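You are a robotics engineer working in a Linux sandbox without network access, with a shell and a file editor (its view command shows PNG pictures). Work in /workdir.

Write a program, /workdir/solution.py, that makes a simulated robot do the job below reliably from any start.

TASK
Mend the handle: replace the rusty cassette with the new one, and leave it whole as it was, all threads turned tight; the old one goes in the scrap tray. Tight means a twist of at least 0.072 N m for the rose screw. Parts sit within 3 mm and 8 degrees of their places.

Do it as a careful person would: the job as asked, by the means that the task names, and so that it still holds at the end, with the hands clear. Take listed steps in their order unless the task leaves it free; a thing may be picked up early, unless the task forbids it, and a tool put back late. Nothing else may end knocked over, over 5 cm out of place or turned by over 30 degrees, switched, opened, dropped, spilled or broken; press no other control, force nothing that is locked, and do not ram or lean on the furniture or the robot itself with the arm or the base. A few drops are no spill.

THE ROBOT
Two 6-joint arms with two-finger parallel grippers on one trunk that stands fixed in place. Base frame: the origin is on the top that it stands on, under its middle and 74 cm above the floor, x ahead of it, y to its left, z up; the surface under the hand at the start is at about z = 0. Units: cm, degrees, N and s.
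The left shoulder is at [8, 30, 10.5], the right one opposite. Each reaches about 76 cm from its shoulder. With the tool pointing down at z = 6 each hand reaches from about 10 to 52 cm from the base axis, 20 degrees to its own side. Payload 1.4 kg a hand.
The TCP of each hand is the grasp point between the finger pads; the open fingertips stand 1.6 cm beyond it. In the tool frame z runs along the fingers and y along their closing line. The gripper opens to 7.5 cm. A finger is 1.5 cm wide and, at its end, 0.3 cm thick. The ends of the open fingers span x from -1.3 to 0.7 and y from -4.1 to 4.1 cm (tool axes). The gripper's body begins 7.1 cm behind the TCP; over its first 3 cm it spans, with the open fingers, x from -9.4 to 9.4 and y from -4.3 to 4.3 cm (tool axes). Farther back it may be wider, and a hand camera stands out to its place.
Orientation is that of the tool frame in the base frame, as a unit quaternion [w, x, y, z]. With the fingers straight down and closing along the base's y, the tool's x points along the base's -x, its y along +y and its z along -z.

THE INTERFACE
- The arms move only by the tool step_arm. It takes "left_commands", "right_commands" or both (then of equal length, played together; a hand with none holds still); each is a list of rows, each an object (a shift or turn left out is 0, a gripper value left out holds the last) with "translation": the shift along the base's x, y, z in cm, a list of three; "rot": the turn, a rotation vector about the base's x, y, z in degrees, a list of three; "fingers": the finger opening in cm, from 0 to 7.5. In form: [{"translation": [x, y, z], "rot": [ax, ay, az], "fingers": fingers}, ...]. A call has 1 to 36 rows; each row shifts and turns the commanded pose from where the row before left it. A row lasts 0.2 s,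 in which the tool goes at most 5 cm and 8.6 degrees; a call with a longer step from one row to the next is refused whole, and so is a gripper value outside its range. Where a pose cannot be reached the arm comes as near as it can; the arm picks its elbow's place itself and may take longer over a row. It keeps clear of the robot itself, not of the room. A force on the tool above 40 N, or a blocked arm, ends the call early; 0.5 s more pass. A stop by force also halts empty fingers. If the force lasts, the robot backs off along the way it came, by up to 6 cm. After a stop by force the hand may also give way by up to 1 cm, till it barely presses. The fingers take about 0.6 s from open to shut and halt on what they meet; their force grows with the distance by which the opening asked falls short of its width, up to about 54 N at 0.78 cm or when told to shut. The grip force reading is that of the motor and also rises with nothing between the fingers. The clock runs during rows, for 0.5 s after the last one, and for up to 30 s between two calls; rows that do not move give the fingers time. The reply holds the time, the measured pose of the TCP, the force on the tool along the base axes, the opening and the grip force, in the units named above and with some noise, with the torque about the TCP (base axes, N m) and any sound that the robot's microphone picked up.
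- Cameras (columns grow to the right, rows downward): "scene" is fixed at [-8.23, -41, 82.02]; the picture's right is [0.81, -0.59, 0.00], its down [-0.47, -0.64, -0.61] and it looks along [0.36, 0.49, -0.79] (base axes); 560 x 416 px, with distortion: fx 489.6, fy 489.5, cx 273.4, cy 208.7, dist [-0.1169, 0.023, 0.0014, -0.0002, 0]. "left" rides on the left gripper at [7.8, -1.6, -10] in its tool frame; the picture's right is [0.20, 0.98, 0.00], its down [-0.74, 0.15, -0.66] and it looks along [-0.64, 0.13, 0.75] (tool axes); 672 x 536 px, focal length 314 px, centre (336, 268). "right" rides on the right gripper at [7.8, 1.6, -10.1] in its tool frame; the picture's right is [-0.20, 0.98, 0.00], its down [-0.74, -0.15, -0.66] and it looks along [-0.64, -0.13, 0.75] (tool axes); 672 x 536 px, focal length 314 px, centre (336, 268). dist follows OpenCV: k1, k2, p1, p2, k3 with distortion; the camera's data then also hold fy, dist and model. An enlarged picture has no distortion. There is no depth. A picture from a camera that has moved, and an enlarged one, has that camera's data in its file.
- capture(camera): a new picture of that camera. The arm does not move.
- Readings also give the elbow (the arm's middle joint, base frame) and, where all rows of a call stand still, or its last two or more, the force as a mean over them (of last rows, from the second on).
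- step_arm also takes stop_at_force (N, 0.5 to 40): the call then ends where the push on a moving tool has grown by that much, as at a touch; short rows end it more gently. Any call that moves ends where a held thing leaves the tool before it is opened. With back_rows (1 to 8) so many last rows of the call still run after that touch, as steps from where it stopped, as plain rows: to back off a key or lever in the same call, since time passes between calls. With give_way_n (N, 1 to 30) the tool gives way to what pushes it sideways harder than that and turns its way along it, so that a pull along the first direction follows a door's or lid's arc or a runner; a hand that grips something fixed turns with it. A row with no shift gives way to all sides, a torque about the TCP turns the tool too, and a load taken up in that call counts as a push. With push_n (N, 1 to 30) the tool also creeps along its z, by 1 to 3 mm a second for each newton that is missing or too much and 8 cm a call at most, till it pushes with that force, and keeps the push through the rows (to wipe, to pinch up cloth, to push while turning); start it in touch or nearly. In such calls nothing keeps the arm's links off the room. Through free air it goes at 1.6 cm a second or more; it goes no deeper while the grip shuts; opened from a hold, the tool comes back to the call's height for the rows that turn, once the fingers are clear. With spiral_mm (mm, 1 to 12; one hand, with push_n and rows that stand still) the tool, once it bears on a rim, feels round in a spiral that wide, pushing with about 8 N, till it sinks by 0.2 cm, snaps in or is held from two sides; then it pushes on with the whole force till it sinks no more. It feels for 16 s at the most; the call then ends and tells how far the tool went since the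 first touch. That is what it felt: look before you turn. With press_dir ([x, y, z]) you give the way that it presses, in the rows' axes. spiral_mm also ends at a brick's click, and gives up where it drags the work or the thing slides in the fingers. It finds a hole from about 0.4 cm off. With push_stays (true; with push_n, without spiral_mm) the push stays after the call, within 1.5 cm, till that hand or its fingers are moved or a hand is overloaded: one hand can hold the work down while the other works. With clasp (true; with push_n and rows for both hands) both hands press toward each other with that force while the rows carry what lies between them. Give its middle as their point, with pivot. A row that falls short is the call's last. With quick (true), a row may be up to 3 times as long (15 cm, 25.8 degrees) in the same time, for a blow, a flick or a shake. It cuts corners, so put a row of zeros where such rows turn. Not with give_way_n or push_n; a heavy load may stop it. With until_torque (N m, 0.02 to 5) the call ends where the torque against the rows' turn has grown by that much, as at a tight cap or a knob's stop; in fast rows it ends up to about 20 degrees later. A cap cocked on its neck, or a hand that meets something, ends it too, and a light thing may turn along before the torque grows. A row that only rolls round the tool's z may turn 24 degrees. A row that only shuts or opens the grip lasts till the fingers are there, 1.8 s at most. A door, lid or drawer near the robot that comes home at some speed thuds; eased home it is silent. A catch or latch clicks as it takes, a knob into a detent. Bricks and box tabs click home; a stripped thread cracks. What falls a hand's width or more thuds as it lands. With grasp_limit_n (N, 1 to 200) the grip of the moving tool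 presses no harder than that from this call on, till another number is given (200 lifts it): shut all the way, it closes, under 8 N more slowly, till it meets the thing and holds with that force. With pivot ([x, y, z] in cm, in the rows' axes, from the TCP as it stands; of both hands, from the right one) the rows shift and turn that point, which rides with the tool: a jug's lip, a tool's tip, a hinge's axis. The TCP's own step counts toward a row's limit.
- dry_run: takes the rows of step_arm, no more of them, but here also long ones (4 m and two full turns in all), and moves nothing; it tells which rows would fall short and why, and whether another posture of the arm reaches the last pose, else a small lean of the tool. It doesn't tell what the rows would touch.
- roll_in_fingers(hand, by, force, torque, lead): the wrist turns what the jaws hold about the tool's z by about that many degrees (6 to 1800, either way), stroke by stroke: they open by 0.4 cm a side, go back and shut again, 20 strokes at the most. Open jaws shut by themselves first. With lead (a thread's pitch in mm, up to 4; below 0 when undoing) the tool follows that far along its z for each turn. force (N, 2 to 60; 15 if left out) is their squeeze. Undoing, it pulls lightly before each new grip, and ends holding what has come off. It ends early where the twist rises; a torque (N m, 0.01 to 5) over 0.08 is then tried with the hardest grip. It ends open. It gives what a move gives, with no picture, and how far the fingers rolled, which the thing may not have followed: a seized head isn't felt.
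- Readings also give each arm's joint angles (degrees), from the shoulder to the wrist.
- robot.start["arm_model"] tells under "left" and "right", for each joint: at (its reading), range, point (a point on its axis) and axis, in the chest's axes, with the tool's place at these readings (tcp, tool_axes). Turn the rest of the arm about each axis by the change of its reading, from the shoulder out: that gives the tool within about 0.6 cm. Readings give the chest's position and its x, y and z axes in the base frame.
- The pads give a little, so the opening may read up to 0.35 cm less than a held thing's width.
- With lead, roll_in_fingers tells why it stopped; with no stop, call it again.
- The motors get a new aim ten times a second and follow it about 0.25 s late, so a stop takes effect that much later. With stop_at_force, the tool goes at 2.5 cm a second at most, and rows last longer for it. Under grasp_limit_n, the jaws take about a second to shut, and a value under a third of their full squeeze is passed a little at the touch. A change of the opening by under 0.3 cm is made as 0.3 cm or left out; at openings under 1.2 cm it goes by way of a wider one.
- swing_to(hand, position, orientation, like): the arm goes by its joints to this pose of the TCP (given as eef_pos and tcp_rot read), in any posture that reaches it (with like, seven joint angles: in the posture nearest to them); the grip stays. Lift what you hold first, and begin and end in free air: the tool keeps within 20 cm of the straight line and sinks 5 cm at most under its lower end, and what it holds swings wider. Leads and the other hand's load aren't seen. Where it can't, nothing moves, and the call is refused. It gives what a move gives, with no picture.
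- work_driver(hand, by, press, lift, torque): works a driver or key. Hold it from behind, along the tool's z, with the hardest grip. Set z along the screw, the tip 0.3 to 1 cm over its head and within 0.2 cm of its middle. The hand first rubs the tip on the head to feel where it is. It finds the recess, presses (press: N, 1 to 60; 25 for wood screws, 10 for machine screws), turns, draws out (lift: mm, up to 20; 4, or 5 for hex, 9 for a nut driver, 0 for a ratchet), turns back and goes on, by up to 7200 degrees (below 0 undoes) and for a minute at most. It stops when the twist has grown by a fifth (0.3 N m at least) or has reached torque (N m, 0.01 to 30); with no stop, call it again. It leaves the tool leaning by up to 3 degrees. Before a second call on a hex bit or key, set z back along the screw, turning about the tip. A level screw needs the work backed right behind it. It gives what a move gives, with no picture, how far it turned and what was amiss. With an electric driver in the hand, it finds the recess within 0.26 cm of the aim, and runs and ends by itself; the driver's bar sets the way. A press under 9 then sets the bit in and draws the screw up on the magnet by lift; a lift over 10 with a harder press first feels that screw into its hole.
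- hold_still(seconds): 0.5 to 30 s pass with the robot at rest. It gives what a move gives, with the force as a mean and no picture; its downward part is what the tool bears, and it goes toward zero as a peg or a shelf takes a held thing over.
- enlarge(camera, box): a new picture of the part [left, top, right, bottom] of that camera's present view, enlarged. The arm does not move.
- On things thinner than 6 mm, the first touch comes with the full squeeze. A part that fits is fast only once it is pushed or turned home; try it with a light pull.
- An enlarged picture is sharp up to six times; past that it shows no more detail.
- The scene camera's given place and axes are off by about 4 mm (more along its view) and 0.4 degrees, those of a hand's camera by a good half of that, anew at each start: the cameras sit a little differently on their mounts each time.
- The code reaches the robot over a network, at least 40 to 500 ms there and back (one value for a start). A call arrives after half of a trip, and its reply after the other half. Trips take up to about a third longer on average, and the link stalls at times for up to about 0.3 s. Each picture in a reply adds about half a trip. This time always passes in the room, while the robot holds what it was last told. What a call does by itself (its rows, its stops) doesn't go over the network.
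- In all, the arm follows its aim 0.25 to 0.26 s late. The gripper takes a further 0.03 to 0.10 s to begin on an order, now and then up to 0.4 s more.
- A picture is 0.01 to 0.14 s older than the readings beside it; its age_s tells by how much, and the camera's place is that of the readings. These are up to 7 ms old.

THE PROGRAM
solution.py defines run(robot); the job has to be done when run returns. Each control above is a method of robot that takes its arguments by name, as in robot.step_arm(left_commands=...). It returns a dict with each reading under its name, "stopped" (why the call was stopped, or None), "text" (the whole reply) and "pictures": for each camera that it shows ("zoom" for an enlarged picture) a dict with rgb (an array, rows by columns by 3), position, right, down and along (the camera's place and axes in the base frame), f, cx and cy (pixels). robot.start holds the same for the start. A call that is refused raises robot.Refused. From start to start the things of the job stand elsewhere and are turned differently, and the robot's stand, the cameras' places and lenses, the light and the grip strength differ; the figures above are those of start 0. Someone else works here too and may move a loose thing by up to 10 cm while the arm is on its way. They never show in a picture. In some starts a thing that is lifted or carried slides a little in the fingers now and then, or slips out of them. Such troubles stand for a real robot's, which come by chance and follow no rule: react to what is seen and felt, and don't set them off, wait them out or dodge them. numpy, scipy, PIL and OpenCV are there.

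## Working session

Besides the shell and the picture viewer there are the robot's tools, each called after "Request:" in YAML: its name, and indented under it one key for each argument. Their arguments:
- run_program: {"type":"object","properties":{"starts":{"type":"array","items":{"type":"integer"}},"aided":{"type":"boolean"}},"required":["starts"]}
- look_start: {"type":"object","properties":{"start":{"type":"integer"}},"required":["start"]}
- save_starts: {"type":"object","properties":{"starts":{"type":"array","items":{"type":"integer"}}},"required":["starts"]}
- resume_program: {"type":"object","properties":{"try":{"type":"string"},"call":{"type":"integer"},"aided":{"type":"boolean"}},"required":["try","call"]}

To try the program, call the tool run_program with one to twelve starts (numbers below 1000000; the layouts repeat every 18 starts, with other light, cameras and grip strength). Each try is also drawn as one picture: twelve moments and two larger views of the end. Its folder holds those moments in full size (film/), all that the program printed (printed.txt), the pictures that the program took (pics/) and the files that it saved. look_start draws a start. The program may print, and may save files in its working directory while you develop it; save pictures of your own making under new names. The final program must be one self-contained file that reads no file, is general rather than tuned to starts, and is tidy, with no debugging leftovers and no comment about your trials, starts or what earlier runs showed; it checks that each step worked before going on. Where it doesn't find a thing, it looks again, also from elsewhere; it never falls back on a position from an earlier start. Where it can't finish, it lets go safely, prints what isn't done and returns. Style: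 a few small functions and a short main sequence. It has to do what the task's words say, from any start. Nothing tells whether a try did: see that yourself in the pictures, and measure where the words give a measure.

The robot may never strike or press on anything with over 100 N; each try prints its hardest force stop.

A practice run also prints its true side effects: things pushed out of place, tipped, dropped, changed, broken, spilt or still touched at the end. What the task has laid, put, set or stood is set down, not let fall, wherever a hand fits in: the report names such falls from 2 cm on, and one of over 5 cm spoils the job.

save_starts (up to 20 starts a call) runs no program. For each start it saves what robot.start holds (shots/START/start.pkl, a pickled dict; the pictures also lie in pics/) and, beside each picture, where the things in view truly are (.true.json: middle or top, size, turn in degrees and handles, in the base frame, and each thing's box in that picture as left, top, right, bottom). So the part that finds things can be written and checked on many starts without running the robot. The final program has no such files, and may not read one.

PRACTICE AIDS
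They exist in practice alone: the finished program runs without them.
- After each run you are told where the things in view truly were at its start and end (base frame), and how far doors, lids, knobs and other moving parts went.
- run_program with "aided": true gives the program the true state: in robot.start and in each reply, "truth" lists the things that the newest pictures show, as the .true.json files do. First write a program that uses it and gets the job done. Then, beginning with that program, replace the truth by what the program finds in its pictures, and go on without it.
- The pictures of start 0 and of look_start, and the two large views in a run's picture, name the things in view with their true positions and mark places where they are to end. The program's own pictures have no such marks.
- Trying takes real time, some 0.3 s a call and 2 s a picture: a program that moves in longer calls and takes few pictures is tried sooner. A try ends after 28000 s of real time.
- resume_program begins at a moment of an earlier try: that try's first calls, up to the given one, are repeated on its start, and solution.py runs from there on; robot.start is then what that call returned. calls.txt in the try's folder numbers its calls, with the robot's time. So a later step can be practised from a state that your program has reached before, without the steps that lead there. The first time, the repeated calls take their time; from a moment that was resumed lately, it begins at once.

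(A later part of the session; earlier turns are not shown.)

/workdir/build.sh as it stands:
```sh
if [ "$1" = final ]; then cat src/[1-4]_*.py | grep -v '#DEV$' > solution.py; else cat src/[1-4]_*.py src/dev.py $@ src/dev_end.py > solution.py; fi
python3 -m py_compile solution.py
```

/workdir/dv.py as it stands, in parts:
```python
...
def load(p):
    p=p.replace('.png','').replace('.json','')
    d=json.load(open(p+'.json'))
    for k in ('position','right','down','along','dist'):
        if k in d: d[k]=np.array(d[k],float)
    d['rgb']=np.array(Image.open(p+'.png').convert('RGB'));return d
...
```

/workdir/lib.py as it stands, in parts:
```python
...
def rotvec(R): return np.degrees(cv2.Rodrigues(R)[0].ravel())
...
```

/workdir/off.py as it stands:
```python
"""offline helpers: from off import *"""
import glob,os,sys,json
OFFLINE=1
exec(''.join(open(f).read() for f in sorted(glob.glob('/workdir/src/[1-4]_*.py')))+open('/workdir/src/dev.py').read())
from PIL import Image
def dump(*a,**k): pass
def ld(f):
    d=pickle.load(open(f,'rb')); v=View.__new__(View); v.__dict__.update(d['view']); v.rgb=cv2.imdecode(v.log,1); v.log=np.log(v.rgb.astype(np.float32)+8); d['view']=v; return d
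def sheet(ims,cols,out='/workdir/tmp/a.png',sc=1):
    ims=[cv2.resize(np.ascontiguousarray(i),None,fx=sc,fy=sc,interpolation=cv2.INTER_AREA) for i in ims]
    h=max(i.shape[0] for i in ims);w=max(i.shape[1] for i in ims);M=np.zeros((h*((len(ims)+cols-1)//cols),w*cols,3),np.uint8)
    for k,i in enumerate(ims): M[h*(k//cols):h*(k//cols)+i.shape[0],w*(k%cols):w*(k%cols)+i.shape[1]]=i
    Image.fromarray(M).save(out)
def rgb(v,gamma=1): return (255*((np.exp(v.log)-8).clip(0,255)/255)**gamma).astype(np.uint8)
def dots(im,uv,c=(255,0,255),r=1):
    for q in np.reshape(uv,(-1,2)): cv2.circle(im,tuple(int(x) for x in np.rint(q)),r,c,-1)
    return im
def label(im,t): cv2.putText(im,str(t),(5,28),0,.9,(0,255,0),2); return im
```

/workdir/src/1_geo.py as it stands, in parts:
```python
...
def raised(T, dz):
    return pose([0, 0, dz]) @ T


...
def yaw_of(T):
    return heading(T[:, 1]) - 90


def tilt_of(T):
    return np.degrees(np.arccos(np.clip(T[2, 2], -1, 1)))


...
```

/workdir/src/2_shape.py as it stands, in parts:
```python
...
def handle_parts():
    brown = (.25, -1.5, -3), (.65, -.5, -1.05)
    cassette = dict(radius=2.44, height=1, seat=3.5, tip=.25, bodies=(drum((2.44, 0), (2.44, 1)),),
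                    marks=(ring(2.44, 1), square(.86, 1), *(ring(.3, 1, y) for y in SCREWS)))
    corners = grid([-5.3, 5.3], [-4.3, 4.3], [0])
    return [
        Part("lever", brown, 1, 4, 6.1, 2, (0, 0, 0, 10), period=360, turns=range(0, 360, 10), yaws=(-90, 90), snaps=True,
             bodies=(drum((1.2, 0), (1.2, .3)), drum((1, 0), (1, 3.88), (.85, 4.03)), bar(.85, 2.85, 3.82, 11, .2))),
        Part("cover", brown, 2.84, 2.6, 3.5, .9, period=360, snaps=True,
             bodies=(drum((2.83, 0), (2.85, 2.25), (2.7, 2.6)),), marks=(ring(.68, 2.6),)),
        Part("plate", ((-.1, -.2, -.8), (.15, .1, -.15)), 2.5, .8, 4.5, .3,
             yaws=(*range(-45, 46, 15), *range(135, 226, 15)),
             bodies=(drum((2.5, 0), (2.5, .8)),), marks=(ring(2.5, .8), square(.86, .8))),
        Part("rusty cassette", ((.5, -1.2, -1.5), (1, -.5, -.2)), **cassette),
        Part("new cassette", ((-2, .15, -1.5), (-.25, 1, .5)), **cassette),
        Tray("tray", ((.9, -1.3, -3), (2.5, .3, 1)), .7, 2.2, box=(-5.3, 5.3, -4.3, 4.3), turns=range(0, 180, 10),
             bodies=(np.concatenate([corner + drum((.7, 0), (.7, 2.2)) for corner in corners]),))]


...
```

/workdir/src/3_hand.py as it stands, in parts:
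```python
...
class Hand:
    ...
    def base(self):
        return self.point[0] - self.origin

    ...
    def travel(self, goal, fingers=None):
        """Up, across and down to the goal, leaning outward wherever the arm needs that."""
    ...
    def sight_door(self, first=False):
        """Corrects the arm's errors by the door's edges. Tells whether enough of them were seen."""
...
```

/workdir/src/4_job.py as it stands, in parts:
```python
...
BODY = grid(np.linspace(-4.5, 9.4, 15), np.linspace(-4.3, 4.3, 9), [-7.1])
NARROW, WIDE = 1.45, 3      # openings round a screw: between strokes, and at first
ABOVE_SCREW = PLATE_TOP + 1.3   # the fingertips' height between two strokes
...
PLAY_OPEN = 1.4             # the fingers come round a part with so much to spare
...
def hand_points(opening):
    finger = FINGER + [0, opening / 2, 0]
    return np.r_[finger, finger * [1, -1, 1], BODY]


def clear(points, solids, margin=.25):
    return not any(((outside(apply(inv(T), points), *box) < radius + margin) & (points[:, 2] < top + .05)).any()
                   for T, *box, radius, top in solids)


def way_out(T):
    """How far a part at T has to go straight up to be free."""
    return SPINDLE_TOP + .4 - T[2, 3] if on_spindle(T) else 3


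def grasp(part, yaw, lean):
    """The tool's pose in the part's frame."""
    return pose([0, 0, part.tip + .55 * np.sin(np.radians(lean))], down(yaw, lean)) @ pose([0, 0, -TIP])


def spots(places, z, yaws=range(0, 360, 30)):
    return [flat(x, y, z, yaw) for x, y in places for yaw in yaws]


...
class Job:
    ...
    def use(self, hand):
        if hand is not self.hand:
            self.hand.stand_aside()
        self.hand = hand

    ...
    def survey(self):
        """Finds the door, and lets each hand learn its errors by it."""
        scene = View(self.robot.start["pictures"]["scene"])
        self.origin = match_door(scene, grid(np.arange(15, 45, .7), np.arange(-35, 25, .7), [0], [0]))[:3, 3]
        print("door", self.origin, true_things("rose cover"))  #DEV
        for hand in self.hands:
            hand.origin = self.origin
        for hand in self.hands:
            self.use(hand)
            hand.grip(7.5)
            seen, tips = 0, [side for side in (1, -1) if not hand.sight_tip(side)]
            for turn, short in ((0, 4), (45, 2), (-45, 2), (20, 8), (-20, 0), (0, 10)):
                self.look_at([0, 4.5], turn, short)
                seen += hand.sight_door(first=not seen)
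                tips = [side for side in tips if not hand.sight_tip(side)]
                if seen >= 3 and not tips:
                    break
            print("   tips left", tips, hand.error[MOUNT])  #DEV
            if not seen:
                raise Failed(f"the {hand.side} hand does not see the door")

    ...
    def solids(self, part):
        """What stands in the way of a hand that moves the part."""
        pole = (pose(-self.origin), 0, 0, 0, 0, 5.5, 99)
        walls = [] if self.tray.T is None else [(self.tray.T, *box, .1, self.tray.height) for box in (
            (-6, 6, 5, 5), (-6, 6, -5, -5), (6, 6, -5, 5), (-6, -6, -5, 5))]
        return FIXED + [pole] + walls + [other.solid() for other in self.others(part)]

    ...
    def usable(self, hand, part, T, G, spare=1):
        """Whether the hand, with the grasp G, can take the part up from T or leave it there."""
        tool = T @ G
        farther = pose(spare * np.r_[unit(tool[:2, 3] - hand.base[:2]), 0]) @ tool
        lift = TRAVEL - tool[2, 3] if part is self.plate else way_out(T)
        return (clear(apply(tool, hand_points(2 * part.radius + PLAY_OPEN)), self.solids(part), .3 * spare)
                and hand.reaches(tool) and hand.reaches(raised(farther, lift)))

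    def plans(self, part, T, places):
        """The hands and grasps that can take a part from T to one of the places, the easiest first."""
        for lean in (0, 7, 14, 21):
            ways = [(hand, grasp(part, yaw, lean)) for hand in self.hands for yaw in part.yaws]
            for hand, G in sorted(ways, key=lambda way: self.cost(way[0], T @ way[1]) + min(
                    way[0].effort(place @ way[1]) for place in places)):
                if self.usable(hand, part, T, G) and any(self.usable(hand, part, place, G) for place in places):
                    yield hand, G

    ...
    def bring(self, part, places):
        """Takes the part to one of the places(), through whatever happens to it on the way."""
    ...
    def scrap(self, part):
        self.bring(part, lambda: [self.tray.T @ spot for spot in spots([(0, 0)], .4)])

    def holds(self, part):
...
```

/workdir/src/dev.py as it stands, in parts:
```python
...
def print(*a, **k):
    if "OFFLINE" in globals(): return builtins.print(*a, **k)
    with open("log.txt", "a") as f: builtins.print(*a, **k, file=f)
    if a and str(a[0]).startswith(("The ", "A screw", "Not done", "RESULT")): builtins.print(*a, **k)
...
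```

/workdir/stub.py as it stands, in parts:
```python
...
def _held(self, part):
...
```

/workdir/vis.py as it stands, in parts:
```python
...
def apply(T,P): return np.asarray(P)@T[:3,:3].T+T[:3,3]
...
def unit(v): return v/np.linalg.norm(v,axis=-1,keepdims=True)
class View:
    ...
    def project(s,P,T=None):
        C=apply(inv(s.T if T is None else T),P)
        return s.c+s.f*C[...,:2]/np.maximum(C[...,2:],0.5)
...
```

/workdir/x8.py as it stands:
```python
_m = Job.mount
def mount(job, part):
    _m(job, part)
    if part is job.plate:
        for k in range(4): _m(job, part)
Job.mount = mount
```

```bash
cd /workdir; sed -n 140,200p runs/054_start209/log.txt | cut -c1-190; ls runs/054_start209/ | grep -v pkl; ls runs/054_start209/film; grep -n "" runs/054_start209/calls.txt | sed -n 305,325p | cut -c1-260
```

```text
PLAN new cassette right yaw 48 lean 0 594.5 call 295
   door NOT SEEN right 1
   see new cassette [ -9.23 -13.19   0.15] 33 -> None 0.45 | err None [([9.3, -15.6, 0.5], 129.0, 0)]
The new cassette: it is not where it was.
   door right 2 of 2 0.8 [0.02 0.02 0.06] [ 0.14 -0.07 -0.08]
   see new cassette [ -9.23 -13.19   0.15] 33 -> None 0.45 | err None [([9.3, -15.6, 0.5], 129.0, 0)]
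   see new cassette [0.  0.  3.5] 0 -> None 0.45 | err None [([9.3, -15.6, 0.5], 129.0, 0)]
   see new cassette [-18.7  -13.05   0.  ] 33 -> None 0.45 | err None [([9.3, -15.6, 0.5], 129.0, 0)]
   door right 4 of 4 0.9 [-0.02  0.03 -0.02] [-0.1   0.16  0.09]
   see new cassette [ -9.23 -13.19   0.15] 33 -> None 0.45 | err None [([9.3, -15.6, 0.5], 129.0, 0)]
   see new cassette [0.  0.  3.5] 0 -> None 0.45 | err None [([9.3, -15.6, 0.5], 129.0, 0)]
   see new cassette [-18.35 -13.05   0.  ] 33 -> [-0.34 -0.08  0.21] [0.8 0.9 6.2] 0.52 | err [ 0.  -0.   0.2] 1 
PLAN new cassette right yaw 85 lean 0 618.6 call 315
   stop: stopped in row 9 (right hand): the force on the tool passed its limit at 46 N (t [-18.45 -13.48   6.49]
The new cassette: the right hand was stopped on its way.
   door right 2 of 2 0.9 [-0.04 -0.02 -0.04] [-0.04  0.12 -0.02]
   see new cassette [-18.69 -13.13   0.21] 40 -> [-0.    0.01  0.01] [-0.6 -0.6 -0.1] 0.98 | err [ 0.  -0.   0.2] 0 
PLAN new cassette right yaw 84 lean 0 632.9 call 324
   stop: stopped in row 5 (right hand): the force on the tool passed its limit at 50 N (t [-18.67 -13.01   5.84]
The new cassette: the right hand was stopped on its way.
   door right 2 of 2 1.1 [-0.03  0.01 -0.01] [-0.01  0.04  0.04]
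   see new cassette [-18.7  -13.13   0.22] 39 -> [-0.01  0.01  0.01] [-0.   0.1 -0.1] 0.98 | err [-0.  -0.   0.2] 0 
PLAN new cassette right yaw 84 lean 0 644.1 call 333
   stop: stopped in row 5 (right hand): the force on the tool passed its limit at 45 N (t [-18.71 -13.28   5.86]
The new cassette: the right hand was stopped on its way.
   door right 3 of 3 5.2 [ 0.01  0.05 -0.02] [-0.21 -0.06  0.  ]
   see new cassette [-18.71 -13.12   0.23] 39 -> [ 0.01 -0.03 -0.01] [-0.2 -0.1  0.1] 0.98 | err [ 0.  -0.   0.2] 0 
PLAN new cassette right yaw 84 lean 0 655.2 call 342
   stop: stopped in row 5 (right hand): the force on the tool passed its limit at 43 N (t [-18.59 -13.07   5.89]
The new cassette: the right hand was stopped on its way.
   door right 2 of 2 0.6 [ 0.  0. -0.] [ 0.03 -0.01 -0.06]
   see new cassette [-18.7  -13.14   0.21] 39 -> [-0.01  0.03 -0.02] [ 0.  -0.1  0. ] 0.97 | err [-0.  -0.   0.2] 0 
PLAN new cassette right yaw 84 lean 0 666.2 call 351
   door NOT SEEN right 0
   see new cassette [-18.71 -13.12   0.2 ] 39 -> [-0.14 -0.13 -0.18] [-0.3 -0.1  0.3] 0.98 | err [-0.2 -0.1  0. ] 1 
   stop: stopped in row 2 (right hand): the force on the tool passed its limit at 61 N (t [-18.63 -13.02   5.51]
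   stop: stopped in row 2 (right hand): the force on the tool passed its limit at 54 N (t [-18.8  -13.09   5.53]
   stop: stopped in row 2 (right hand): the force on the tool passed its limit at 47 N (t [-18.74 -13.13   5.44]
   stop: stopped in row 2 (right hand): the force on the tool passed its limit at 52 N (t [-18.78 -13.12   5.41]
   stop: stopped in row 2 (right hand): the force on the tool changed by as much as was a [-18.75 -13.11   5.44]
   lowered [0.7 5.1 3.8] [0.11 0.13 3.58] [-0.9   0.47 -0.5 ]
   stop: stopped in row 2 (right hand): the force on the tool changed by as much as was a [-18.77 -13.09   5.45]
   lowered [1.4 2.1 1.2] [0.09 0.15 3.59] [-0.74  0.46 -0.34]
   stop: stopped in row 2 (right hand): the force on the tool changed by as much as was a [-18.79 -13.03   5.5 ]
   lowered [1.1 5.2 5.7] [0.06 0.2  3.63] [-0.49  0.37 -0.25]
The new cassette: something is in the way down.
   door right 2 of 2 0.3 [-0.01  0.   -0.01] [ 0.01  0.02 -0.  ]
   see new cassette [-18.86 -13.25   0.01] 40 -> [0.15 0.14 0.19] [ 0.3  0.2 -0.4] 0.98 | err [-0.  -0.   0.2] 0 
PLAN new cassette right yaw 54 lean 0 687.0 call 369
   door NOT SEEN right 0
   see new cassette [-18.7  -13.11   0.21] 39 -> [-0.05  0.04 -0.07] [-0.   0.   0.2] 0.98 | err [-0.   0.   0.1] 1 
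   lowered [1.  0.9 4.5] [ 0.01  0.02 -0.04] [0.12 0.18 0.32]
   gripped 4.79 [0.42 0.18 4.59] [0.01 0.02 0.05]
   lifted 4.75 [ 0.   0.7 -0.2] [ 0.   -0.02  0.1 ]
   to [0.  0.  3.5] 0 yaw 15 700.7 call 377
   door right 4 of 4 1.6 [-0.04  0.07  0.01] [ 0.18 -0.01  0.06]
   see new cassette [-0.11  0.17  9.29] 1 -> [-0.   -0.02 -0.  ] [-0.3 -0.2 -0.4] 0.89 | err [-0. -0. -0.] 0 
   lowered [ 0.  -0.8  0.2] [-0.1   0.01  0.08] [-0.13 -0.18  0.12]
   see new cassette [0.  0.  3.5] 0 -> [-0.09  0.09 -0.03] [0.3 0.4 0.1] 0.91 | err [-0.1  0.1 -0. ] 0 
=== STEP 11 bring after call 389 t 719.0
PLAN plate left yaw -75 lean 7 719.0 call 389
calls.txt
film
film.png
log.txt
pics
printed.txt
solution.py
00_0s.png
01_55s.png
02_96s.png
03_150s.png
04_248s.png
05_384s.png
06_584s.png
07_653s.png
08_765s.png
09_942s.png
10_1164s.png
11_1376s.png
305:305 613.5 s capture
306:306 614.0 s capture
307:307 614.6 s enlarge
308:308 615.4 s enlarge
309:309 616.1 s enlarge
310:310 618.6 s step_arm
311:311 618.9 s capture
312:312 619.4 s capture
313:313 620.0 s enlarge
314:314 620.8 s enlarge
315:315 621.7 s enlarge
316:316 624.9 s step_arm
317:317 626.5 s step_arm
318:318 628.0 s step_arm
319:319 630.2 s step_arm
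320:320 630.6 s capture
321:321 632.9 s step_arm
322:322 633.2 s capture
323:323 633.7 s capture
324:324 634.3 s enlarge
325:325 636.5 s step_arm
```

View /workdir/runs/054_start209/film/07_653s.png

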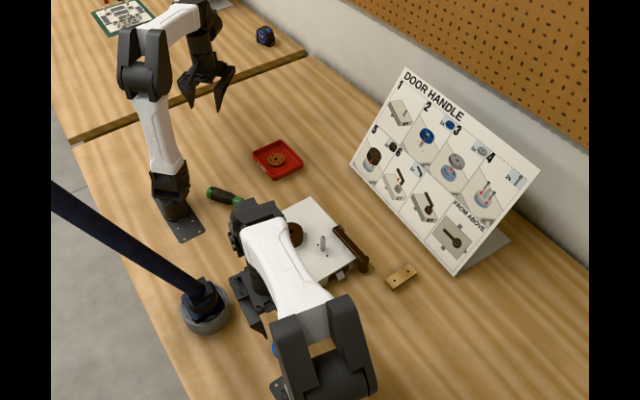

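```bash
cd /workdir; grep -n "stop:" runs/054_start202/log.txt | cut -c1-170 | head -8; grep -n "The new" -B3 runs/054_start202/log.txt | cut -c1-170| head -20; echo; grep -n "The rusty" -B6 -A8 runs/054_start200/log.txt | cut -c1-190 | head -70
```

```text
41:   stop: stopped in row 7 (right hand): the force on the tool changed by as much as was a [-4.12  7.04  5.99]
47:   stop: stopped in row 5 (right hand): the force on the tool changed by as much as was a [0.   1.83 7.12]
72:   stop: stopped in row 6 (right hand): the force on the tool changed by as much as was a [-0.06 -1.83  7.04]
130:   stop: stopped in row 7 (left hand): the force on the tool changed by as much as was as [-6.58 14.82  5.49]
154:   stop: stopped in row 4 (right hand): the held thing left the tool; the commanded pose  [-13.63  -4.02  13.48]
165:   stop: stopped in row 5 (right hand): the held thing left the tool; the commanded pose  [-12.04  -2.7   13.5 ]
208:   stop: stopped in row 5 (right hand): the force on the tool changed by as much as was a [-0.05  0.09  6.97]
275:   stop: stopped in row 5 (right hand): the force on the tool changed by as much as was a [-0.02  0.06  7.  ]
152-   lifted 4.75 [ 0.1 -0.6 -1. ] [ 0.02 -0.    0.14]
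153-   to [0.  0.  3.5] 0 yaw 45 637.5 call 283
154-   stop: stopped in row 4 (right hand): the held thing left the tool; the commanded pose  [-13.63  -4.02  13.48]
155:The new cassette: the right hand was stopped on its way.
--
163-   lifted 4.75 [ 0.3 -0.2 -1.5] [-0.07 -0.01  0.18]
164-   to [0.  0.  3.5] 0 yaw 45 660.1 call 300
165-   stop: stopped in row 5 (right hand): the held thing left the tool; the commanded pose  [-12.04  -2.7   13.5 ]
166:The new cassette: the right hand was stopped on its way.

140-   lowered [ 0.9 -0.8 -0.1] [-0.03  0.07 -0.07] [0.04 0.1  0.17]
141-   gripped 4.72 [-0.31  0.55  0.11] [-0.02  0.06 -0.04]
142-   lifted 4.72 [-0.9  1.7 -1.5] [0.03 0.05 0.09]
143-   to [17.21 25.45  0.4 ] 67 yaw -23 575.4 call 276
144-   HEARD thud at 578.5
145-   stop: stopped in row 13 (left hand): the held thing left the tool; the commanded pose  [16.7  25.53 12.02]
146:The rusty cassette: the left hand was stopped on its way.
147-   door right 4 of 4 1.0 [-0.03 -0.01 -0.  ] [-0.14  0.04  0.05]
148-   see rusty cassette [-0.07 11.75  3.56] -0 -> None 0.45 | err None [([49.2, 1.5, 0.9], -29.0, 0)]
149-   see rusty cassette [0.  0.  3.5] 0 -> None 0.45 | err None [([49.2, 1.5, 0.9], -29.0, 0)]
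150-   see rusty cassette [16.65 24.05  0.  ] -0 -> [-0.57 -0.16  0.55] [ 0.4  0.  61.3] 0.9 | err [-0.1 -0.1  0.2] 0 
151-PLAN rusty cassette left yaw -29 lean 21 592.2 call 288
152-   door NOT SEEN left 0
153-   see rusty cassette [16.08 23.89  0.55] 61 -> [ 0.03  0.11 -0.4 ] [ 0.2 -0.3  0.2] 0.99 | err [-0.1 -0.  -0.2] 0 
154-   lowered [ 0.5 -0.1  0. ] [-0.21  0.06 -0.04] [-0.09  0.11 -0.05]
155-   gripped 4.72 [-0.47  0.41  0.19] [0.1  0.03 0.04]
156-   stop: stopped in row 5 (left hand): the held thing left the tool; the commanded pose i [15.55 24.25  4.85]
157-   lifted 1.68 [ 0.4 -0.1 -0.7] [ 0.13 -0.04  0.22]
158:The rusty cassette: it has slipped out of the fingers.
159-   door left 2 of 2 2.1 [ 0.21 -0.17  0.03] [-0.23  0.03  0.18]
160-   see rusty cassette [16.11 24.    0.16] 61 -> [ 0.51 -0.23  0.09] [-0.2  0.1 -1.3] 0.99 | err [ 0.  -0.2 -0.2] 0 
161-PLAN rusty cassette left yaw -30 lean 21 620.3 call 307
162-   door NOT SEEN left 0
163-   see rusty cassette [16.62 23.77  0.25] 60 -> [-0.03 -0.01 -0.12] [ 0.1 -0.   0.2] 0.98 | err [-0.  -0.2 -0.3] 0 
164-   lowered [ 0.6 -0.1  0.2] [-0.09 -0.17  0.27] [ 0.1  -0.18 -0.08]
165-   gripped 4.72 [ 0.48 -0.34  0.74] [ 0.   -0.   -0.05]
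166-   lifted 4.72 [ 0.4 -0.5 -0.9] [0.18 0.   0.17]
```

```bash
cd /workdir; cat > t16.py <<'E'
import glob,re
for d in sorted(glob.glob('runs/0[2-5]*')):
    try: L=open(d+'/log.txt').read().split('\n')
    except: continue
    plan='';out=[]
    for i,l in enumerate(L):
        if l.startswith('PLAN'): plan=l[5:60]; ph='lift'
        if l.startswith('SCREW'): plan='screw'
        if l.startswith('   to '): ph='carry'
        if 'held thing left' in l and plan!='screw': out.append(f'   {plan[:44]:44s} {ph} {l[l.rindex("["):]} {"THUD" if "thud" in L[i-1] else ""}')
    if out and int(d[5:8]) in (28,32,34,35,38,54): print(d[5:]); print('\n'.join(out[:6]))
E
python3 t16.py; sed -n 166,182p runs/054_start200/log.txt | cut -c1-170
```

```text
028_start2
   plate right yaw 16 lean 0 1044.6 call 544    carry [ 0.06 -0.03 10.12] 
028_start6
   plate right yaw 0 lean 0 829.2 call 569      carry [2.78 0.21 6.37] 
035_start118
   plate right yaw -60 lean 0 643.4 call 302    carry [-0.24  2.01  7.4 ] 
035_start123
   lever right yaw 90 lean 7 59.5 call 43       carry [-5.71 -7.8   8.03] 
054_start200
   rusty cassette left yaw -90 lean 21 554.3 ca carry [16.7  25.53 12.02] THUD
   rusty cassette left yaw -29 lean 21 592.2 ca lift [15.55 24.25  4.85] 
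054_start202
   new cassette right yaw 85 lean 0 616.9 call  carry [-13.63  -4.02  13.48] 
   new cassette right yaw 77 lean 0 646.4 call  carry [-12.04  -2.7   13.5 ] 
054_start205
   plate right yaw -30 lean 0 830.6 call 469    lift [ 0.09 -0.03 10.74] 
   plate right yaw -28 lean 0 857.0 call 489    lift [0.01 0.05 7.36] 
054_start207
   plate left yaw -45 lean 14 485.4 call 221    lift [-0.31  0.21 10.99] 
   plate right yaw -209 lean 0 788.1 call 429   lift [-0.    0.06 10.77] 
054_start209
   rusty cassette left yaw 0 lean 0 533.8 call  lift [-0.08 -0.03  9.49] 
   lifted 4.72 [ 0.4 -0.5 -0.9] [0.18 0.   0.17]
   to [17.21 25.45  0.4 ] 67 yaw -23 632.4 call 317
   door NOT SEEN left 0
   see tray [17.21 25.45  0.  ] -263 -> [-0.6  -0.33  0.  ] [0.  0.  0.6] [ 9.25 11.4 ] | err [-0.3 -0.2  0. ] 0 
   see rusty cassette [16.99 25.55  3.85] 68 -> [-0.02 -0.   -0.01] [-0.4  0.1 -0.1] 0.88 | err [-0.  -0.4 -0.3] 0 
   lowered [ 1.1 -1.1  1.3] [ 0.2   0.11 -0.28] [0.33 0.12 0.06]
   see rusty cassette [17.21 25.45  0.4 ] 67 -> [ 0.23  0.05 -0.25] [ 0.4 -0.  -0. ] 0.99 | err [-0.1 -0.3 -0.2] 0 
PLAN rusty cassette left yaw -38 lean 21 644.5 call 330
   door NOT SEEN left 0
   see rusty cassette [17.44 25.5   0.15] 67 -> [ 0.02  0.11 -0.04] [-0.   0.1  0.2] 0.99 | err [-0.  -0.2 -0.3] 1 
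   lowered [ 0.4 -0.7  0.1] [0.13 0.04 0.24] [ 0.18 -0.12 -0.02]
   gripped 4.72 [ 0.44 -0.38  1.37] [-0.1  -0.04 -0.1 ]
   lifted 4.72 [ 0.7 -0.1 -0.4] [ 0.15 -0.11  0.09]
   to [16.61 25.12  0.4 ] 68 yaw -37 656.2 call 341
   door NOT SEEN left 0
   see tray [16.61 25.12  0.  ] -262 -> [ 0.07 -0.06  0.  ] [0. 0. 0.] [ 9.39 11.4 ] | err [-0.2 -0.2  0. ] 0 
   see rusty cassette [16.56 25.07  3.77] 68 -> [-0.03  0.04 -0.14] [ 0.2  0.  -0.1] 0.86 | err [-0.1 -0.4 -0.2] -0 
```

```bash
cd /workdir; sed -n 146,182p runs/054_start202/log.txt | cut -c1-170; sed -n 182,200p runs/054_start200/log.txt | cut -c1-170;  grep -c thud runs/0[2-5]*/log.txt | grep -v ":0" | tr '\n' ' '
```

```text
=== STEP 10 bring after call 274 t 616.9
PLAN new cassette right yaw 85 lean 0 616.9 call 274
   door NOT SEEN right 1
   see new cassette [-14.12  -4.39   0.1 ] 40 -> [-0.09  0.04  0.16] [ 0.2 -0.  -0.1] 0.98 | err [-0.  -0.1  0.3] 0 
   lowered [ 0.9 -0.2  1. ] [-0.04 -0.05  0.02] [ 0.01 -0.17 -0.18]
   gripped 4.76 [0.09 0.51 1.7 ] [0.06 0.03 0.02]
   lifted 4.75 [ 0.1 -0.6 -1. ] [ 0.02 -0.    0.14]
   to [0.  0.  3.5] 0 yaw 45 637.5 call 283
   stop: stopped in row 4 (right hand): the held thing left the tool; the commanded pose  [-13.63  -4.02  13.48]
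The new cassette: the right hand was stopped on its way.
   door right 3 of 3 4.7 [-0.13  0.06 -0.08] [-0.3   0.29  0.06]
   see new cassette [-14.21  -4.35   0.26] 39 -> [-0.05  0.41 -0.01] [-0.3  0.4 -7.5] 0.99 | err [ 0.  -0.   0.3] -0 
PLAN new cassette right yaw 77 lean 0 646.4 call 292
   door right 2 of 2 0.7 [ 0.01 -0.04  0.  ] [ 0.1  -0.03 -0.06]
   see new cassette [-14.27  -3.94   0.25] 32 -> [-0.07  0.04 -0.03] [ 0.2 -0.2 -0. ] 0.98 | err [-0.   0.   0.2] -0 
   lowered [-0.8 -0.2  0.3] [ 0.05 -0.02  0.06] [-0.13 -0.06  0.04]
   gripped 4.75 [0.04 0.19 0.93] [-0.   -0.01 -0.01]
   lifted 4.75 [ 0.3 -0.2 -1.5] [-0.07 -0.01  0.18]
   to [0.  0.  3.5] 0 yaw 45 660.1 call 300
   stop: stopped in row 5 (right hand): the held thing left the tool; the commanded pose  [-12.04  -2.7   13.5 ]
The new cassette: the right hand was stopped on its way.
   door right 2 of 2 0.9 [-0.02 -0.06 -0.04] [-0.07  0.09 -0.09]
   see new cassette [-14.34  -3.9    0.22] 32 -> [0.4  0.35 0.03] [-0.1  0.   0.5] 0.98 | err [-0.  -0.   0.3] 0 
PLAN new cassette right yaw 77 lean 0 669.1 call 309
   door right 2 of 2 0.4 [-0.01 -0.02 -0.01] [ 0.06 -0.02 -0.01]
   see new cassette [-13.94  -3.54   0.26] 32 -> [-0.05  0.04 -0.02] [ 0.1 -0.1 -0.1] 0.98 | err [-0.1 -0.   0.2] 0 
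   lowered [-0.3  0.6  0.4] [-0.02 -0.04  0.  ] [ 0.1   0.14 -0.12]
   gripped 4.76 [-0.09 -0.27  0.71] [ 0.05  0.01 -0.  ]
   lifted 4.76 [ 0.2  1.2 -1.2] [-0.04 -0.02  0.06]
   to [0.  0.  3.5] 0 yaw 45 681.7 call 316
   door right 3 of 3 1.0 [ 0.05 -0.04  0.01] [-0.06 -0.16 -0.08]
   see new cassette [ 0.07 -0.05  9.34] 0 -> [ 0.13  0.03 -0.02] [-0.5 -0.1  0.1] 0.9 | err [ 0.  -0.   0.1] 0 
   lowered [-0.1 -0.3  3. ] [-0.02 -0.02 -0.01] [ 0.09  0.03 -0.22]
   see new cassette [0.  0.  3.5] 0 -> [-0.03 -0.03  0.04] [-0.1  0.4 -0.3] 0.87 | err [-0. -0.  0.] -0 
=== STEP 11 bring after call 328 t 699.6
PLAN plate left yaw -75 lean 14 699.6 call 328
   door left 4 of 4 2.5 [-0.03 -0.04  0.03] [-0.08 -0.03 -0.21]
   see rusty cassette [16.56 25.07  3.77] 68 -> [-0.03  0.04 -0.14] [ 0.2  0.  -0.1] 0.86 | err [-0.1 -0.4 -0.2] -0 
   lowered [ 0.2  0.  -0.1] [-0.05 -0.01 -0.14] [-0.06 -0.02  0.09]
   see rusty cassette [16.61 25.12  0.4 ] 68 -> [ 0.13  0.02 -0.26] [0.4 0.  0.1] 0.99 | err [-0.1 -0.3 -0.3] 0 
=== STEP 10 bring after call 352 t 665.1
PLAN new cassette right yaw -29 lean 0 665.1 call 352
   door NOT SEEN right 1
   see new cassette [  3.41 -10.63   0.12] 76 -> [ 0.06 -0.16 -0.1 ] [-0.1 -0.1  0.2] 0.99 | err [ 0.1 -0.2  0. ] -0 
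   lowered [-0.4  0.2  1.7] [-0.18  0.21 -0.08] [-0.13 -0.37 -0.03]
   gripped 4.72 [-0.53  0.08  0.34] [ 0.  -0.1  0. ]
   lifted 4.72 [ 0.5  0.4 -0.2] [-0.08 -0.05  0.21]
   to [0.  0.  3.5] -180 yaw 75 681.4 call 361
   door right 4 of 4 1.0 [ 0.03 -0.02  0.  ] [-0.01 -0.06 -0.19]
   see new cassette [-0.08 -0.03  9.39] -181 -> [-0.05 -0.1   0.04] [-0.2  0.   0.1] 0.89 | err [-0. -0.  0.] 0 
   lowered [0.6 0.  2.8] [-0.01  0.04  0.04] [-0.06 -0.09 -0.15]
   see new cassette [0.  0.  3.5] -180 -> [ 0.02 -0.13  0.08] [-0.1 -0.1 -0.2] 0.83 | err [ 0.  -0.1  0.1] -0 
=== STEP 11 bring after call 373 t 697.5
PLAN plate right yaw -15 lean 0 697.5 call 373
   door right 4 of 4 1.5 [ 0.    0.01 -0.  ] [-0.2   0.    0.11]
   see plate [-6.47 14.44  3.69] -45 -> [ 0.07 -0.01 -0.03] [-0.2 -0.  -0.3] 0.92 | err [ 0.  -0.1  0.2] -0 
runs/028_start2/log.txt:1 runs/054_start200/log.txt:1 
```

```bash
cd /workdir; cat > t17.py <<'E'
from off import *
tot=0
for run in sorted(glob.glob('runs/054_*')+glob.glob('runs/035_*')+glob.glob('runs/034_*')):
    for f in sorted(glob.glob(f'{run}/d*_held.pkl')):
        d=pickle.load(open(f,'rb')); tot+=1
        if d['found'] is None: print(run[5:],f[-13:-9],d['part'],'None'); continue
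        R=d['tool'][:3,:3].T; s=R@(d['found']-d['T'])[:3,3]; r=R@rotvec(d['found'][:3,:3]@d['T'][:3,:3].T)
        if norm(s)>.3 or norm(r)>3: print(run[5:],f[-13:-9],d['part'],s,r.round(0),'lean',round(180-tilt_of(d['tool'])))
print(tot)
E
OMP_NUM_THREADS=1 python3 t17.py
```

```text
034_start108 d049 plate [-0.14 -0.06  0.1 ] [-0. -6. -0.] lean 0
034_start108 d067 lever [-0.48 -0.04 -0.05] [ 1.  1. -1.] lean 0
034_start108 d068 lever [ 0.52 -0.01  0.  ] [-0.  1.  0.] lean 1
034_start110 d014 cover None
034_start110 d015 cover None
034_start110 d016 cover None
034_start110 d017 cover None
034_start110 d018 cover None
034_start110 d019 cover None
034_start110 d020 cover None
034_start110 d021 cover None
034_start110 d022 cover None
034_start110 d023 cover None
034_start110 d024 cover None
034_start110 d025 cover None
034_start110 d026 cover None
034_start110 d027 cover None
034_start110 d028 cover None
034_start110 d029 cover None
034_start110 d030 cover None
034_start110 d031 cover None
034_start110 d032 cover None
034_start110 d033 cover None
034_start111 d045 plate [-0.09 -0.03  0.06] [1. 4. 1.] lean 1
034_start111 d073 plate [0.08 0.02 0.07] [0. 8. 0.] lean 0
034_start111 d086 plate [0.   0.04 0.01] [ 0.  3. -1.] lean 0
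034_start112 d011 lever [ 0.31  0.12 -0.3 ] [-0.  2. -0.] lean 1
034_start112 d038 plate [ 0.09 -0.03 -0.1 ] [ 1.  3. -1.] lean 1
034_start112 d052 plate [ 0.15 -0.01  0.06] [ 0.  4. -0.] lean 0
034_start112 d059 plate [ 0.16  0.01 -0.01] [1. 3. 1.] lean 0
034_start112 d087 plate [ 0.1  -0.03  0.01] [ 0.  8. -1.] lean 0
034_start113 d011 lever [ 0.17 -0.04 -0.3 ] [ 1. -2. -1.] lean 0
034_start117 d025 new cassette None
034_start117 d026 new cassette None
034_start117 d027 new cassette [-0.24 -0.05  0.31] [ 2. -6. -2.] lean 0
034_start117 d067 plate [-0.01  0.06 -0.06] [ 0.  6. -1.] lean 0
034_start117 d139 plate [-0.06  0.08 -0.02] [ 0. -4.  0.] lean 0
034_start119 d037 plate [0.31 0.1  0.07] [-1.  2. -0.] lean 0
034_start119 d052 plate [ 0.04  0.03 -0.01] [0. 4. 0.] lean 0
034_start119 d063 plate [0.05 0.07 0.02] [-0.  4.  0.] lean 0
035_start122 d014 cover [ 0.3  -0.11 -0.05] [ 0.  0. -0.] lean 0
035_start124 d014 lever [-0.56  0.2   1.11] [-0.  5. -1.] lean 7
035_start126 d019 plate [-0.08  0.05  0.03] [ 0. -0.  4.] lean 0
054_start203 d060 plate [-0.05  0.06 -0.01] [0. 0. 4.] lean 0
054_start203 d067 plate [-0.07  0.06 -0.03] [-0. -0. 12.] lean 0
054_start204 d034 plate [-0.01 -0.04 -0.06] [ 0. -0.  5.] lean 0
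054_start204 d055 plate [-0.02  0.02  0.07] [-0. -0. -5.] lean 0
054_start204 d064 plate [ 0.07 -0.02 -0.05] [0. 0. 7.] lean 0
054_start204 d091 plate [ 0.05 -0.04 -0.08] [0. 0. 3.] lean 0
054_start204 d100 plate [ 0.01 -0.   -0.01] [ 0. -0. -8.] lean 0
054_start204 d136 plate [0.06 0.   0.07] [ 0. -0. -7.] lean 0
054_start206 d043 plate [0.08 0.05 0.03] [ 0. -0.  6.] lean 0
054_start206 d066 plate [ 0.    0.03 -0.04] [ 0. -0.  6.] lean 0
054_start207 d028 new cassette [-0.17 -0.   -0.  ] [  0. -13.   1.] lean 0
054_start208 d011 lever [-0.29 -0.15  0.38] [ 0.  0. -0.] lean 0
054_start208 d071 plate [-0.05 -0.03  0.03] [ 0.  0. -7.] lean 1
054_start210 d020 plate [-0.05  0.1  -0.02] [ 0. -0.  4.] lean 0
420
```

```bash
cd /workdir; python3 - <<'E'
s=open('src/4_job.py').read()
s=s.replace('''        return (clear(apply(tool, hand_points(2 * part.radius + PLAY_OPEN)), self.solids(part), .3 * spare)
''','''        return (clear(apply(tool, hand_points(2 * part.radius + PLAY_OPEN)), self.solids(part), .3 * spare)
                and norm(apply(tool, CAMERA)[:2] - hand.base[:2]) > 9 + spare
''')
s=s.replace('''NARROW, WIDE =''','''CAMERA = np.array([7.8, 0, -10])
NARROW, WIDE =''')
s=s.replace('''        self.use(hand)
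        hand.travel(raised(part.T @ G, way_out(part.T)), fingers=min(7.5, 2 * part.radius + PLAY_OPEN))
        hand.sight_door()
''','''        self.use(hand)
        self.tried.append(part.T @ G)
        hand.travel(raised(part.T @ G, way_out(part.T)), fingers=min(7.5, 2 * part.radius + PLAY_OPEN))
        self.tried.pop()
        hand.sight_door()
''')
open('src/4_job.py','w').write(s)
s=open('src/2_shape.py').read()
s=s.replace('seat=3.5, tip=.25,','seat=3.5, tip=.15,')
open('src/2_shape.py','w').write(s)
E
cat > ins4.py <<'E'
import sys,glob,re
for d in sorted(glob.glob(f'runs/{sys.argv[1]}_*')):
    print(d[5:]); own=turn=drop='';n=0
    for l in open(d+'/log.txt'):
        if l.startswith('   own'): own=re.sub(r'\s+',' ',l[7:-1])
        if l.startswith('   turn'): turn=re.sub(r'\s+',' ',re.search(r'turn (\[.*?\])',l)[1])
        if l.startswith('truly') and own:
            t=eval(l[15:l.rindex(')]')+2]); s=t[2:]
            r='ok' if len(s)==2 and all(x[1]==0 and x[2]==3.3 for x in s) else ' '.join(f'{x[1]}/{x[2]}@{x[0][0]},{x[0][1]}' for x in s if x[1] or x[2]!=3.3)+(' LOST' if len(s)<2 else '')
            print('  ',own,turn,'->',r); own=''
            if len(s)<2 or max(x[1] for x in s)>60: break
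E
sh build.sh x8.py
```

```text
(no output)
```

Request:
run_program:
  starts: [200,202]
  aided: true

```text
start 200: the program ran to its end; ended at 828 s after 325 calls; force stops 0; side effects: none; picture: runs/055_start200/film.png
truly, at the start (base frame, cm): new cassette middle [36.4, -33.1, 0.5], turned 167.0 degrees; rose cover middle [33.0, -22.5, 4.8], turned -90.0 degrees; door lever middle [33.0, -17.6, 8.1], turned -90.0 degrees; handle scrap top [49.9, 2.8, 0.4], turned -82.0 degrees; cross screwdriver middle [32.1, 7.4, 1.5], turned -118.0 degrees; door handle leaflet middle [67.3, -19.7, 13.3], turned -91.0 degrees; scrap tray middle [49.9, 2.8, 1.1], turned -82.0 degrees
truly, at the end (base frame, cm): new cassette middle [36.4, -33.1, 0.5], turned 167.0 degrees; rose plate middle [26.5, -8.0, 3.9], turned -135.0 degrees; rose cover middle [28.9, -15.5, 4.8], turned -60.0 degrees; door lever middle [27.5, -25.1, 2.8], turned -91.0 degrees; rusty cassette middle [33.0, -22.5, 4.0], turned -90.0 degrees; handle scrap top [49.9, 2.8, 0.4], turned -82.0 degrees; cross screwdriver middle [32.1, 7.4, 1.5], turned -118.0 degrees
The rusty cassette: no hand can take it where it has to go.
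The rusty cassette: no hand can take it where it has to go.
The rusty cassette: no hand can take it where it has to go.
The rusty cassette: no hand can take it where it has to go.
The rusty cassette: no hand can take it where it has to go.
The rusty cassette: no hand can take it where it has to go.
The rusty cassette: no hand can take it where it has to go.
The rusty cassette: no hand can take it where it has to go.
The rusty cassette: no hand can take it where it has to go.
The rusty cassette: no hand can take it where it has to go.
Not done, as the rusty cassette could not be moved: scrap the rusty cassette, fit the new cassette, fit the plate, tighten the first screw, tighten the second screw, press on the cover, press on the lever.
RESULT ended 827.7

start 202: the program ran to its end; ended at 1544 s after 813 calls; force stops 0; side effects: none; picture: runs/055_start202/film.png
truly, at the start (base frame, cm): new cassette middle [13.8, -6.8, 0.5], turned -51.0 degrees; rose cover middle [28.0, -2.5, 4.8], turned -90.0 degrees; door lever middle [28.0, 2.4, 8.1], turned -90.0 degrees; handle scrap top [36.3, 20.9, 0.4], turned -111.0 degrees; scrap tray middle [36.3, 20.9, 1.1], turned -111.0 degrees; cross screwdriver middle [21.3, 31.2, 1.5], turned -109.0 degrees; door handle leaflet middle [57.9, 0.4, 13.3], turned -80.0 degrees
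truly, at the end (base frame, cm): new cassette middle [28.0, -2.5, 4.0], turned -90.0 degrees; rose plate middle [28.0, -2.5, 4.9], turned -91.0 degrees; rose screw middle [28.0, -0.7, 4.3], turned 49.0 degrees; rose screw middle [28.0, -4.3, 4.3], turned -147.0 degrees; rose cover middle [28.0, -2.5, 4.8], turned -83.0 degrees; door lever middle [28.1, 2.4, 8.1], turned -91.0 degrees; rusty cassette middle [36.2, 21.0, 0.9], turned -111.0 degrees; handle scrap top [36.3, 20.9, 0.4], turned -111.0 degrees; cross screwdriver middle [21.3, 31.2, 1.5], turned -109.0 degrees; scrap tray middle [36.3, 20.9, 1.1], turned -111.0 degrees
The plate: a screw has missed its thread.
The cover: it has slipped out of the fingers.
RESULT ended 1543.6
```

```bash
cd /workdir; python3 ins4.py 055 | cut -c1-170; grep -n "tip=" src/2_shape.py | cut -c1-140; grep -n "def clear" -A3 src/4_job.py
```

```text
055_start200
055_start202
   [-0.03 -0.03] [-0.02 -0.07] yaw -0.1 push [1. 1.] tilt [0.41 0.5 ] [-0.02 -0.14 -0.02] -> ok
   [-0.06 0.02] [0.01 0.02] yaw -1.1 push [ 1. -1.] tilt [0.44 0.22] [-0.01 -0.35 0.29] -> ok
   [-0.05 0.01] [0.01 0.01] yaw -0.9 push [ 1. -1.] tilt [0.71 0.35] [-0.14 0.21 0.25] -> ok
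   [-0.04 0.02] [0.02 0.02] yaw -0.9 push [ 1. -1.] tilt [0.46 0.58] [-0.05 0.02 0.1 ] -> ok
   [-0.04 0. ] [0.01 0. ] yaw -0.8 push [ 1. -1.] tilt [0.95 0.48] [-0.23 -0.09 0.09] -> 10/3.4@-0.1,1.9
   [-0.06 -0.02] [ 0.02 -0.01] yaw -1.2 push [1. 1.] tilt [-0.53 0.31] [ 0.21 -0.06 0.22] -> ok
238:    cassette = dict(radius=2.44, height=1, seat=3.5, tip=.15, bodies=(drum((2.44, 0), (2.44, 1)),),
31:def clear(points, solids, margin=.25):
32-    return not any(((outside(apply(inv(T), points), *box) < radius + margin) & (points[:, 2] < top + .05)).any()
33-                   for T, *box, radius, top in solids)
34-
```

```bash
cd /workdir; cat > plan_off.py <<'E'
from off import *
class R:
    class Refused(Exception): pass
def load_job(run,step):
    r=R(); r.start=pickle.load(open(f'runs/{run}/start.pkl','rb')); job=Job(r)
    s=pickle.load(open(f'runs/{run}/step{step:02d}.pkl','rb'))
    for h,d in zip(job.hands,s['hands']): h.__dict__.update(d)
    for p,T in zip(job.parts+[job.tray],s['parts']): p.T=T
    job.__dict__.update(s['job']); job.hand=job.hands[s['hand']]
    return job
E
cat > t18.py <<'E'
from plan_off import *
for run in ('055_start200','054_start200'):
  job=load_job(run,9); p=job.rusty
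  print(run,[(q.name,q.T[:3,3]) for q in job.parts+[job.tray]])
  places=[job.tray.T@s for s in spots([(0,0)],.4)]
  h=job.hands[0]
  for tip in (.15,.25):
    p.tip=tip
    for lean in (14,21,28):
        a=[(tuple(S[:2,3]),yaw) for S in spots([(4,7),(-4,7),(0,11.8)],3.5,[0]) for yaw in p.yaws if job.usable(h,p,S,grasp(p,yaw,lean))]
        b=[yaw for yaw in p.yaws if job.usable(h,p,places[0],grasp(p,yaw,lean))]
        print(tip,lean,a,b)
E
OMP_NUM_THREADS=1 python3 t18.py | cut -c1-330
```

```text
055_start200 [('lever', array([-5.56, -7.42,  0.7 ])), ('cover', array([-4.09,  7.  ,  3.51])), ('plate', array([-6.49, 14.46,  3.71])), ('rusty cassette', array([0. , 0. , 3.5])), ('new cassette', array([  3.39, -10.59,   0.14])), ('tray', array([17.25, 25.45,  0.  ]))]
0.15 14 [] []
0.15 21 [((np.float64(0.0), np.float64(11.8)), -90)] []
0.15 28 [((np.float64(0.0), np.float64(11.8)), -105), ((np.float64(0.0), np.float64(11.8)), -90), ((np.float64(0.0), np.float64(11.8)), -75)] [-165, -150, -135, -120, -105, -90]
0.25 14 [] []
0.25 21 [((np.float64(0.0), np.float64(11.8)), -90)] []
0.25 28 [((np.float64(0.0), np.float64(11.8)), -105), ((np.float64(0.0), np.float64(11.8)), -90), ((np.float64(0.0), np.float64(11.8)), -75)] [-165, -150, -135, -120, -105, -90]
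054_start200 [('lever', array([-5.79, -7.71,  0.88])), ('cover', array([-4.02,  7.13,  3.53])), ('plate', array([-6.47, 14.44,  3.69])), ('rusty cassette', array([0. , 0. , 3.5])), ('new cassette', array([  3.41, -10.63,   0.12])), ('tray', array([17.21, 25.45,  0.  ]))]
0.15 14 [] []
0.15 21 [((np.float64(0.0), np.float64(11.8)), -105), ((np.float64(0.0), np.float64(11.8)), -90)] [-150, -135, -120, -105]
0.15 28 [((np.float64(0.0), np.float64(11.8)), -120), ((np.float64(0.0), np.float64(11.8)), -105), ((np.float64(0.0), np.float64(11.8)), -90)] [-180, -165, -150, -135, -120, -105, -90, -75]
0.25 14 [] []
0.25 21 [((np.float64(0.0), np.float64(11.8)), -105), ((np.float64(0.0), np.float64(11.8)), -90)] [-150, -135, -120, -105]
0.25 28 [((np.float64(0.0), np.float64(11.8)), -120), ((np.float64(0.0), np.float64(11.8)), -105), ((np.float64(0.0), np.float64(11.8)), -90)] [-180, -165, -150, -135, -120, -105, -90, -75]
```

```bash
cd /workdir; python3 - <<'E'
s=open('src/4_job.py').read()
s=s.replace('for lean in (0, 7, 14, 21):','for lean in (0, 7, 14, 21, 28):')
s=s.replace('''        self.bring(part, lambda: [self.tray.T @ spot for spot in spots([(0, 0)], .4)])
''','''        def places():
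            middle = self.tray.T[:2, 3]
            return spots([middle + 1.3 * unit(hand.base[:2] - middle) for hand in self.hands], .4)

        self.bring(part, places)
''')
open('src/4_job.py','w').write(s)
E
grep -n "own\|turn\|lowered\|see plate\|^drop\|^truly" runs/055_start202/log.txt | sed -n '/own/,$p' | cut -c1-200 | sed -n 77,100p; ls runs/055_start202 | grep "last\|down" | tr '\n' ' '
```

```text
274:   lowered [-0.1  2.1  4.7] [-0.23  0.17  0.03] [ 0.03 -0.14 -0.27]
275:   see plate [0.  0.  4.5] 0 -> [ 0.05 -0.07  0.01] [-0.1  0.2 -1.2] 0.86 | err [ 0.1 -0.1  0. ] -0 
278:truly          [([0.0, 0.0, 4.0], 0, 3.5, -90.0), ([0.0, 0.0, 4.9], 0, 4.5, -91.0), ([0.0, 1.8, 4.7], 0, 3.3, 30.0), ([0.0, -1.8, 4.7], 0, 3.3, -137.0)] [-0.7  0.1 -0.5]
282:   see plate [ 0.05 -0.07  4.51] -1 -> [-0.03  0.08  0.01] [ 0.1 -0.1  0.3] 0.85 | err [0. 0. 0.] 0 
283:   lowered [ 0.3 -0.3  0.7] [-0.04  0.03  0.08] [-0.42  0.13  0.42]
289:   see plate [0.07 0.03 9.43] -0 -> [ 0.01 -0.12  0.05] [-0.2 -0.   0.2] 0.85 | err [-0.   0.   0.1] -0 
290:   lowered [0.9 1.6 0.1] [-0.02 -0.07 -0.03] [-0.29  0.04 -0.12]
291:   see plate [-0.02 -0.08  7.47] -0 -> [ 0.03  0.01 -0.  ] [ 0.2  0.  -0.3] 0.82 | err [ 0.  -0.1  0.1] -0 
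292:   own [-0.05  0.  ] [0.02 0.01] yaw -1.1 push [ 1. -1.] tilt [0.79 0.45]
293:   lowered [-0.6  2.   0.2] [-0.12  0.16  0.  ] [ 0.31  0.18 -0.03]
294:   turn 3 0.7 read [-0.12  0.16  2.2 ] bend [-0.09  0.03  0.03  0.16  0.11  0.19] turn [-0.47 -0.28 -0.16] [-0.6  2.   0.2]
295:   see plate [ 0.15 -0.14  6.7 ] -1 -> [-0.04  0.01  0.  ] [-0.1  0.1  0.2] 0.81 | err [ 0.1 -0.1  0.1] 0 
296:   own [-0.04  0.  ] [0.01 0.01] yaw -0.8 push [ 1. -1.] tilt [0.84 0.48]
297:   lowered [-1.6  1.   0.4] [-0.16  0.16  0.13] [-0.11  0.29 -0.19]
298:   turn 3 0.9 read [-0.16  0.16  1.73] bend [-0.08  0.04  0.07  0.25  0.07  0.19] turn [-0.13 -0.36  0.  ] [-1.6  1.   0.4]
299:   see plate [ 0.11 -0.12  6.1 ] -1 -> [ 0.01 -0.01  0.01] [ 0.1 -0.1 -0.1] 0.81 | err [ 0.1 -0.1  0.1] -0 
300:   own [-0.04  0.  ] [0.01 0.  ] yaw -0.8 push [ 1. -1.] tilt [0.95 0.48]
301:   lowered [-1.8  1.   0.1] [-0.18  0.15  0.08] [ 0.04  0.03 -0.24]
302:   turn 3 0.6 read [-0.18  0.15  1.18] bend [-0.06  0.04  0.04  0.18  0.06  0.15] turn [-0.23 -0.09  0.09] [-1.8  1.   0.1]
303:   see plate [ 0.11 -0.14  5.68] -1 -> [-0.02  0.03 -0.01] [-0.1  0.  -0.1] 0.8 | err [ 0.1 -0.1  0.1] -0 
304:drop           [([0.0, 0.0, 4.0], 0, 3.5, -90.0), ([0.0, 0.0, 6.1], 1, 5.6, -91.0), ([0.0, 1.8, 5.4], 1, 4.0, 30.0), ([0.0, -1.8, 5.4], 1, 3.9, -137.0)] [0.2 1.5 0.8]
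305:   lowered [-0.9  2.8  4. ] [-0.19  0.21  0.03] [ 0.04  0.03 -0.23]
306:   see plate [0.  0.  4.5] 0 -> [ 0.04 -0.01  0.03] [-0.1 -0.1 -0.9] 0.82 | err [ 0. -0.  0.] 0 
309:truly          [([0.0, 0.0, 4.0], 0, 3.5, -90.0), ([0.0, 0.0, 4.9], 0, 4.5, -91.0), ([-0.1, 1.9, 4.9], 10, 3.4, 35.0), ([0.0, -1.8, 4.7], 0, 3.3, -168.0)] [1.4 0.6 0.4]
d036_last.pkl d037_down.pkl d049_last.pkl d050_down.pkl d062_last.pkl d063_down.pkl d075_last.pkl d076_down.pkl d088_last.pkl d089_down.pkl d103_last.pkl d104_down.pkl 
```

```bash
cd /workdir; cat > t19.py <<'E'
from off import *
ims=[]
run=sys.argv[1]
for f in sorted(glob.glob(f'runs/{run}/d*_last.pkl')):
    n=int(os.path.basename(f)[1:4]); d=ld(glob.glob(f'runs/{run}/d{n-1:03d}_*')[0]); v=d['view']; T=d['found']; push=pickle.load(open(f,'rb'))['push']
    im=rgb(v,.7); c=v.project(apply(T,[0,0,1.6])).astype(int)
    crop=cv2.resize(im[c[1]-90:c[1]+90,c[0]-75:c[0]+75],None,fx=3,fy=3,interpolation=cv2.INTER_CUBIC)
    label(crop,f'{n} {push[:2]} {yaw_of(d["tool"]):.0f}'); ims.append(crop)
sheet(ims[:6],3)
E
OMP_NUM_THREADS=1 python3 t19.py 055_start202
```

```text
(no output)
```

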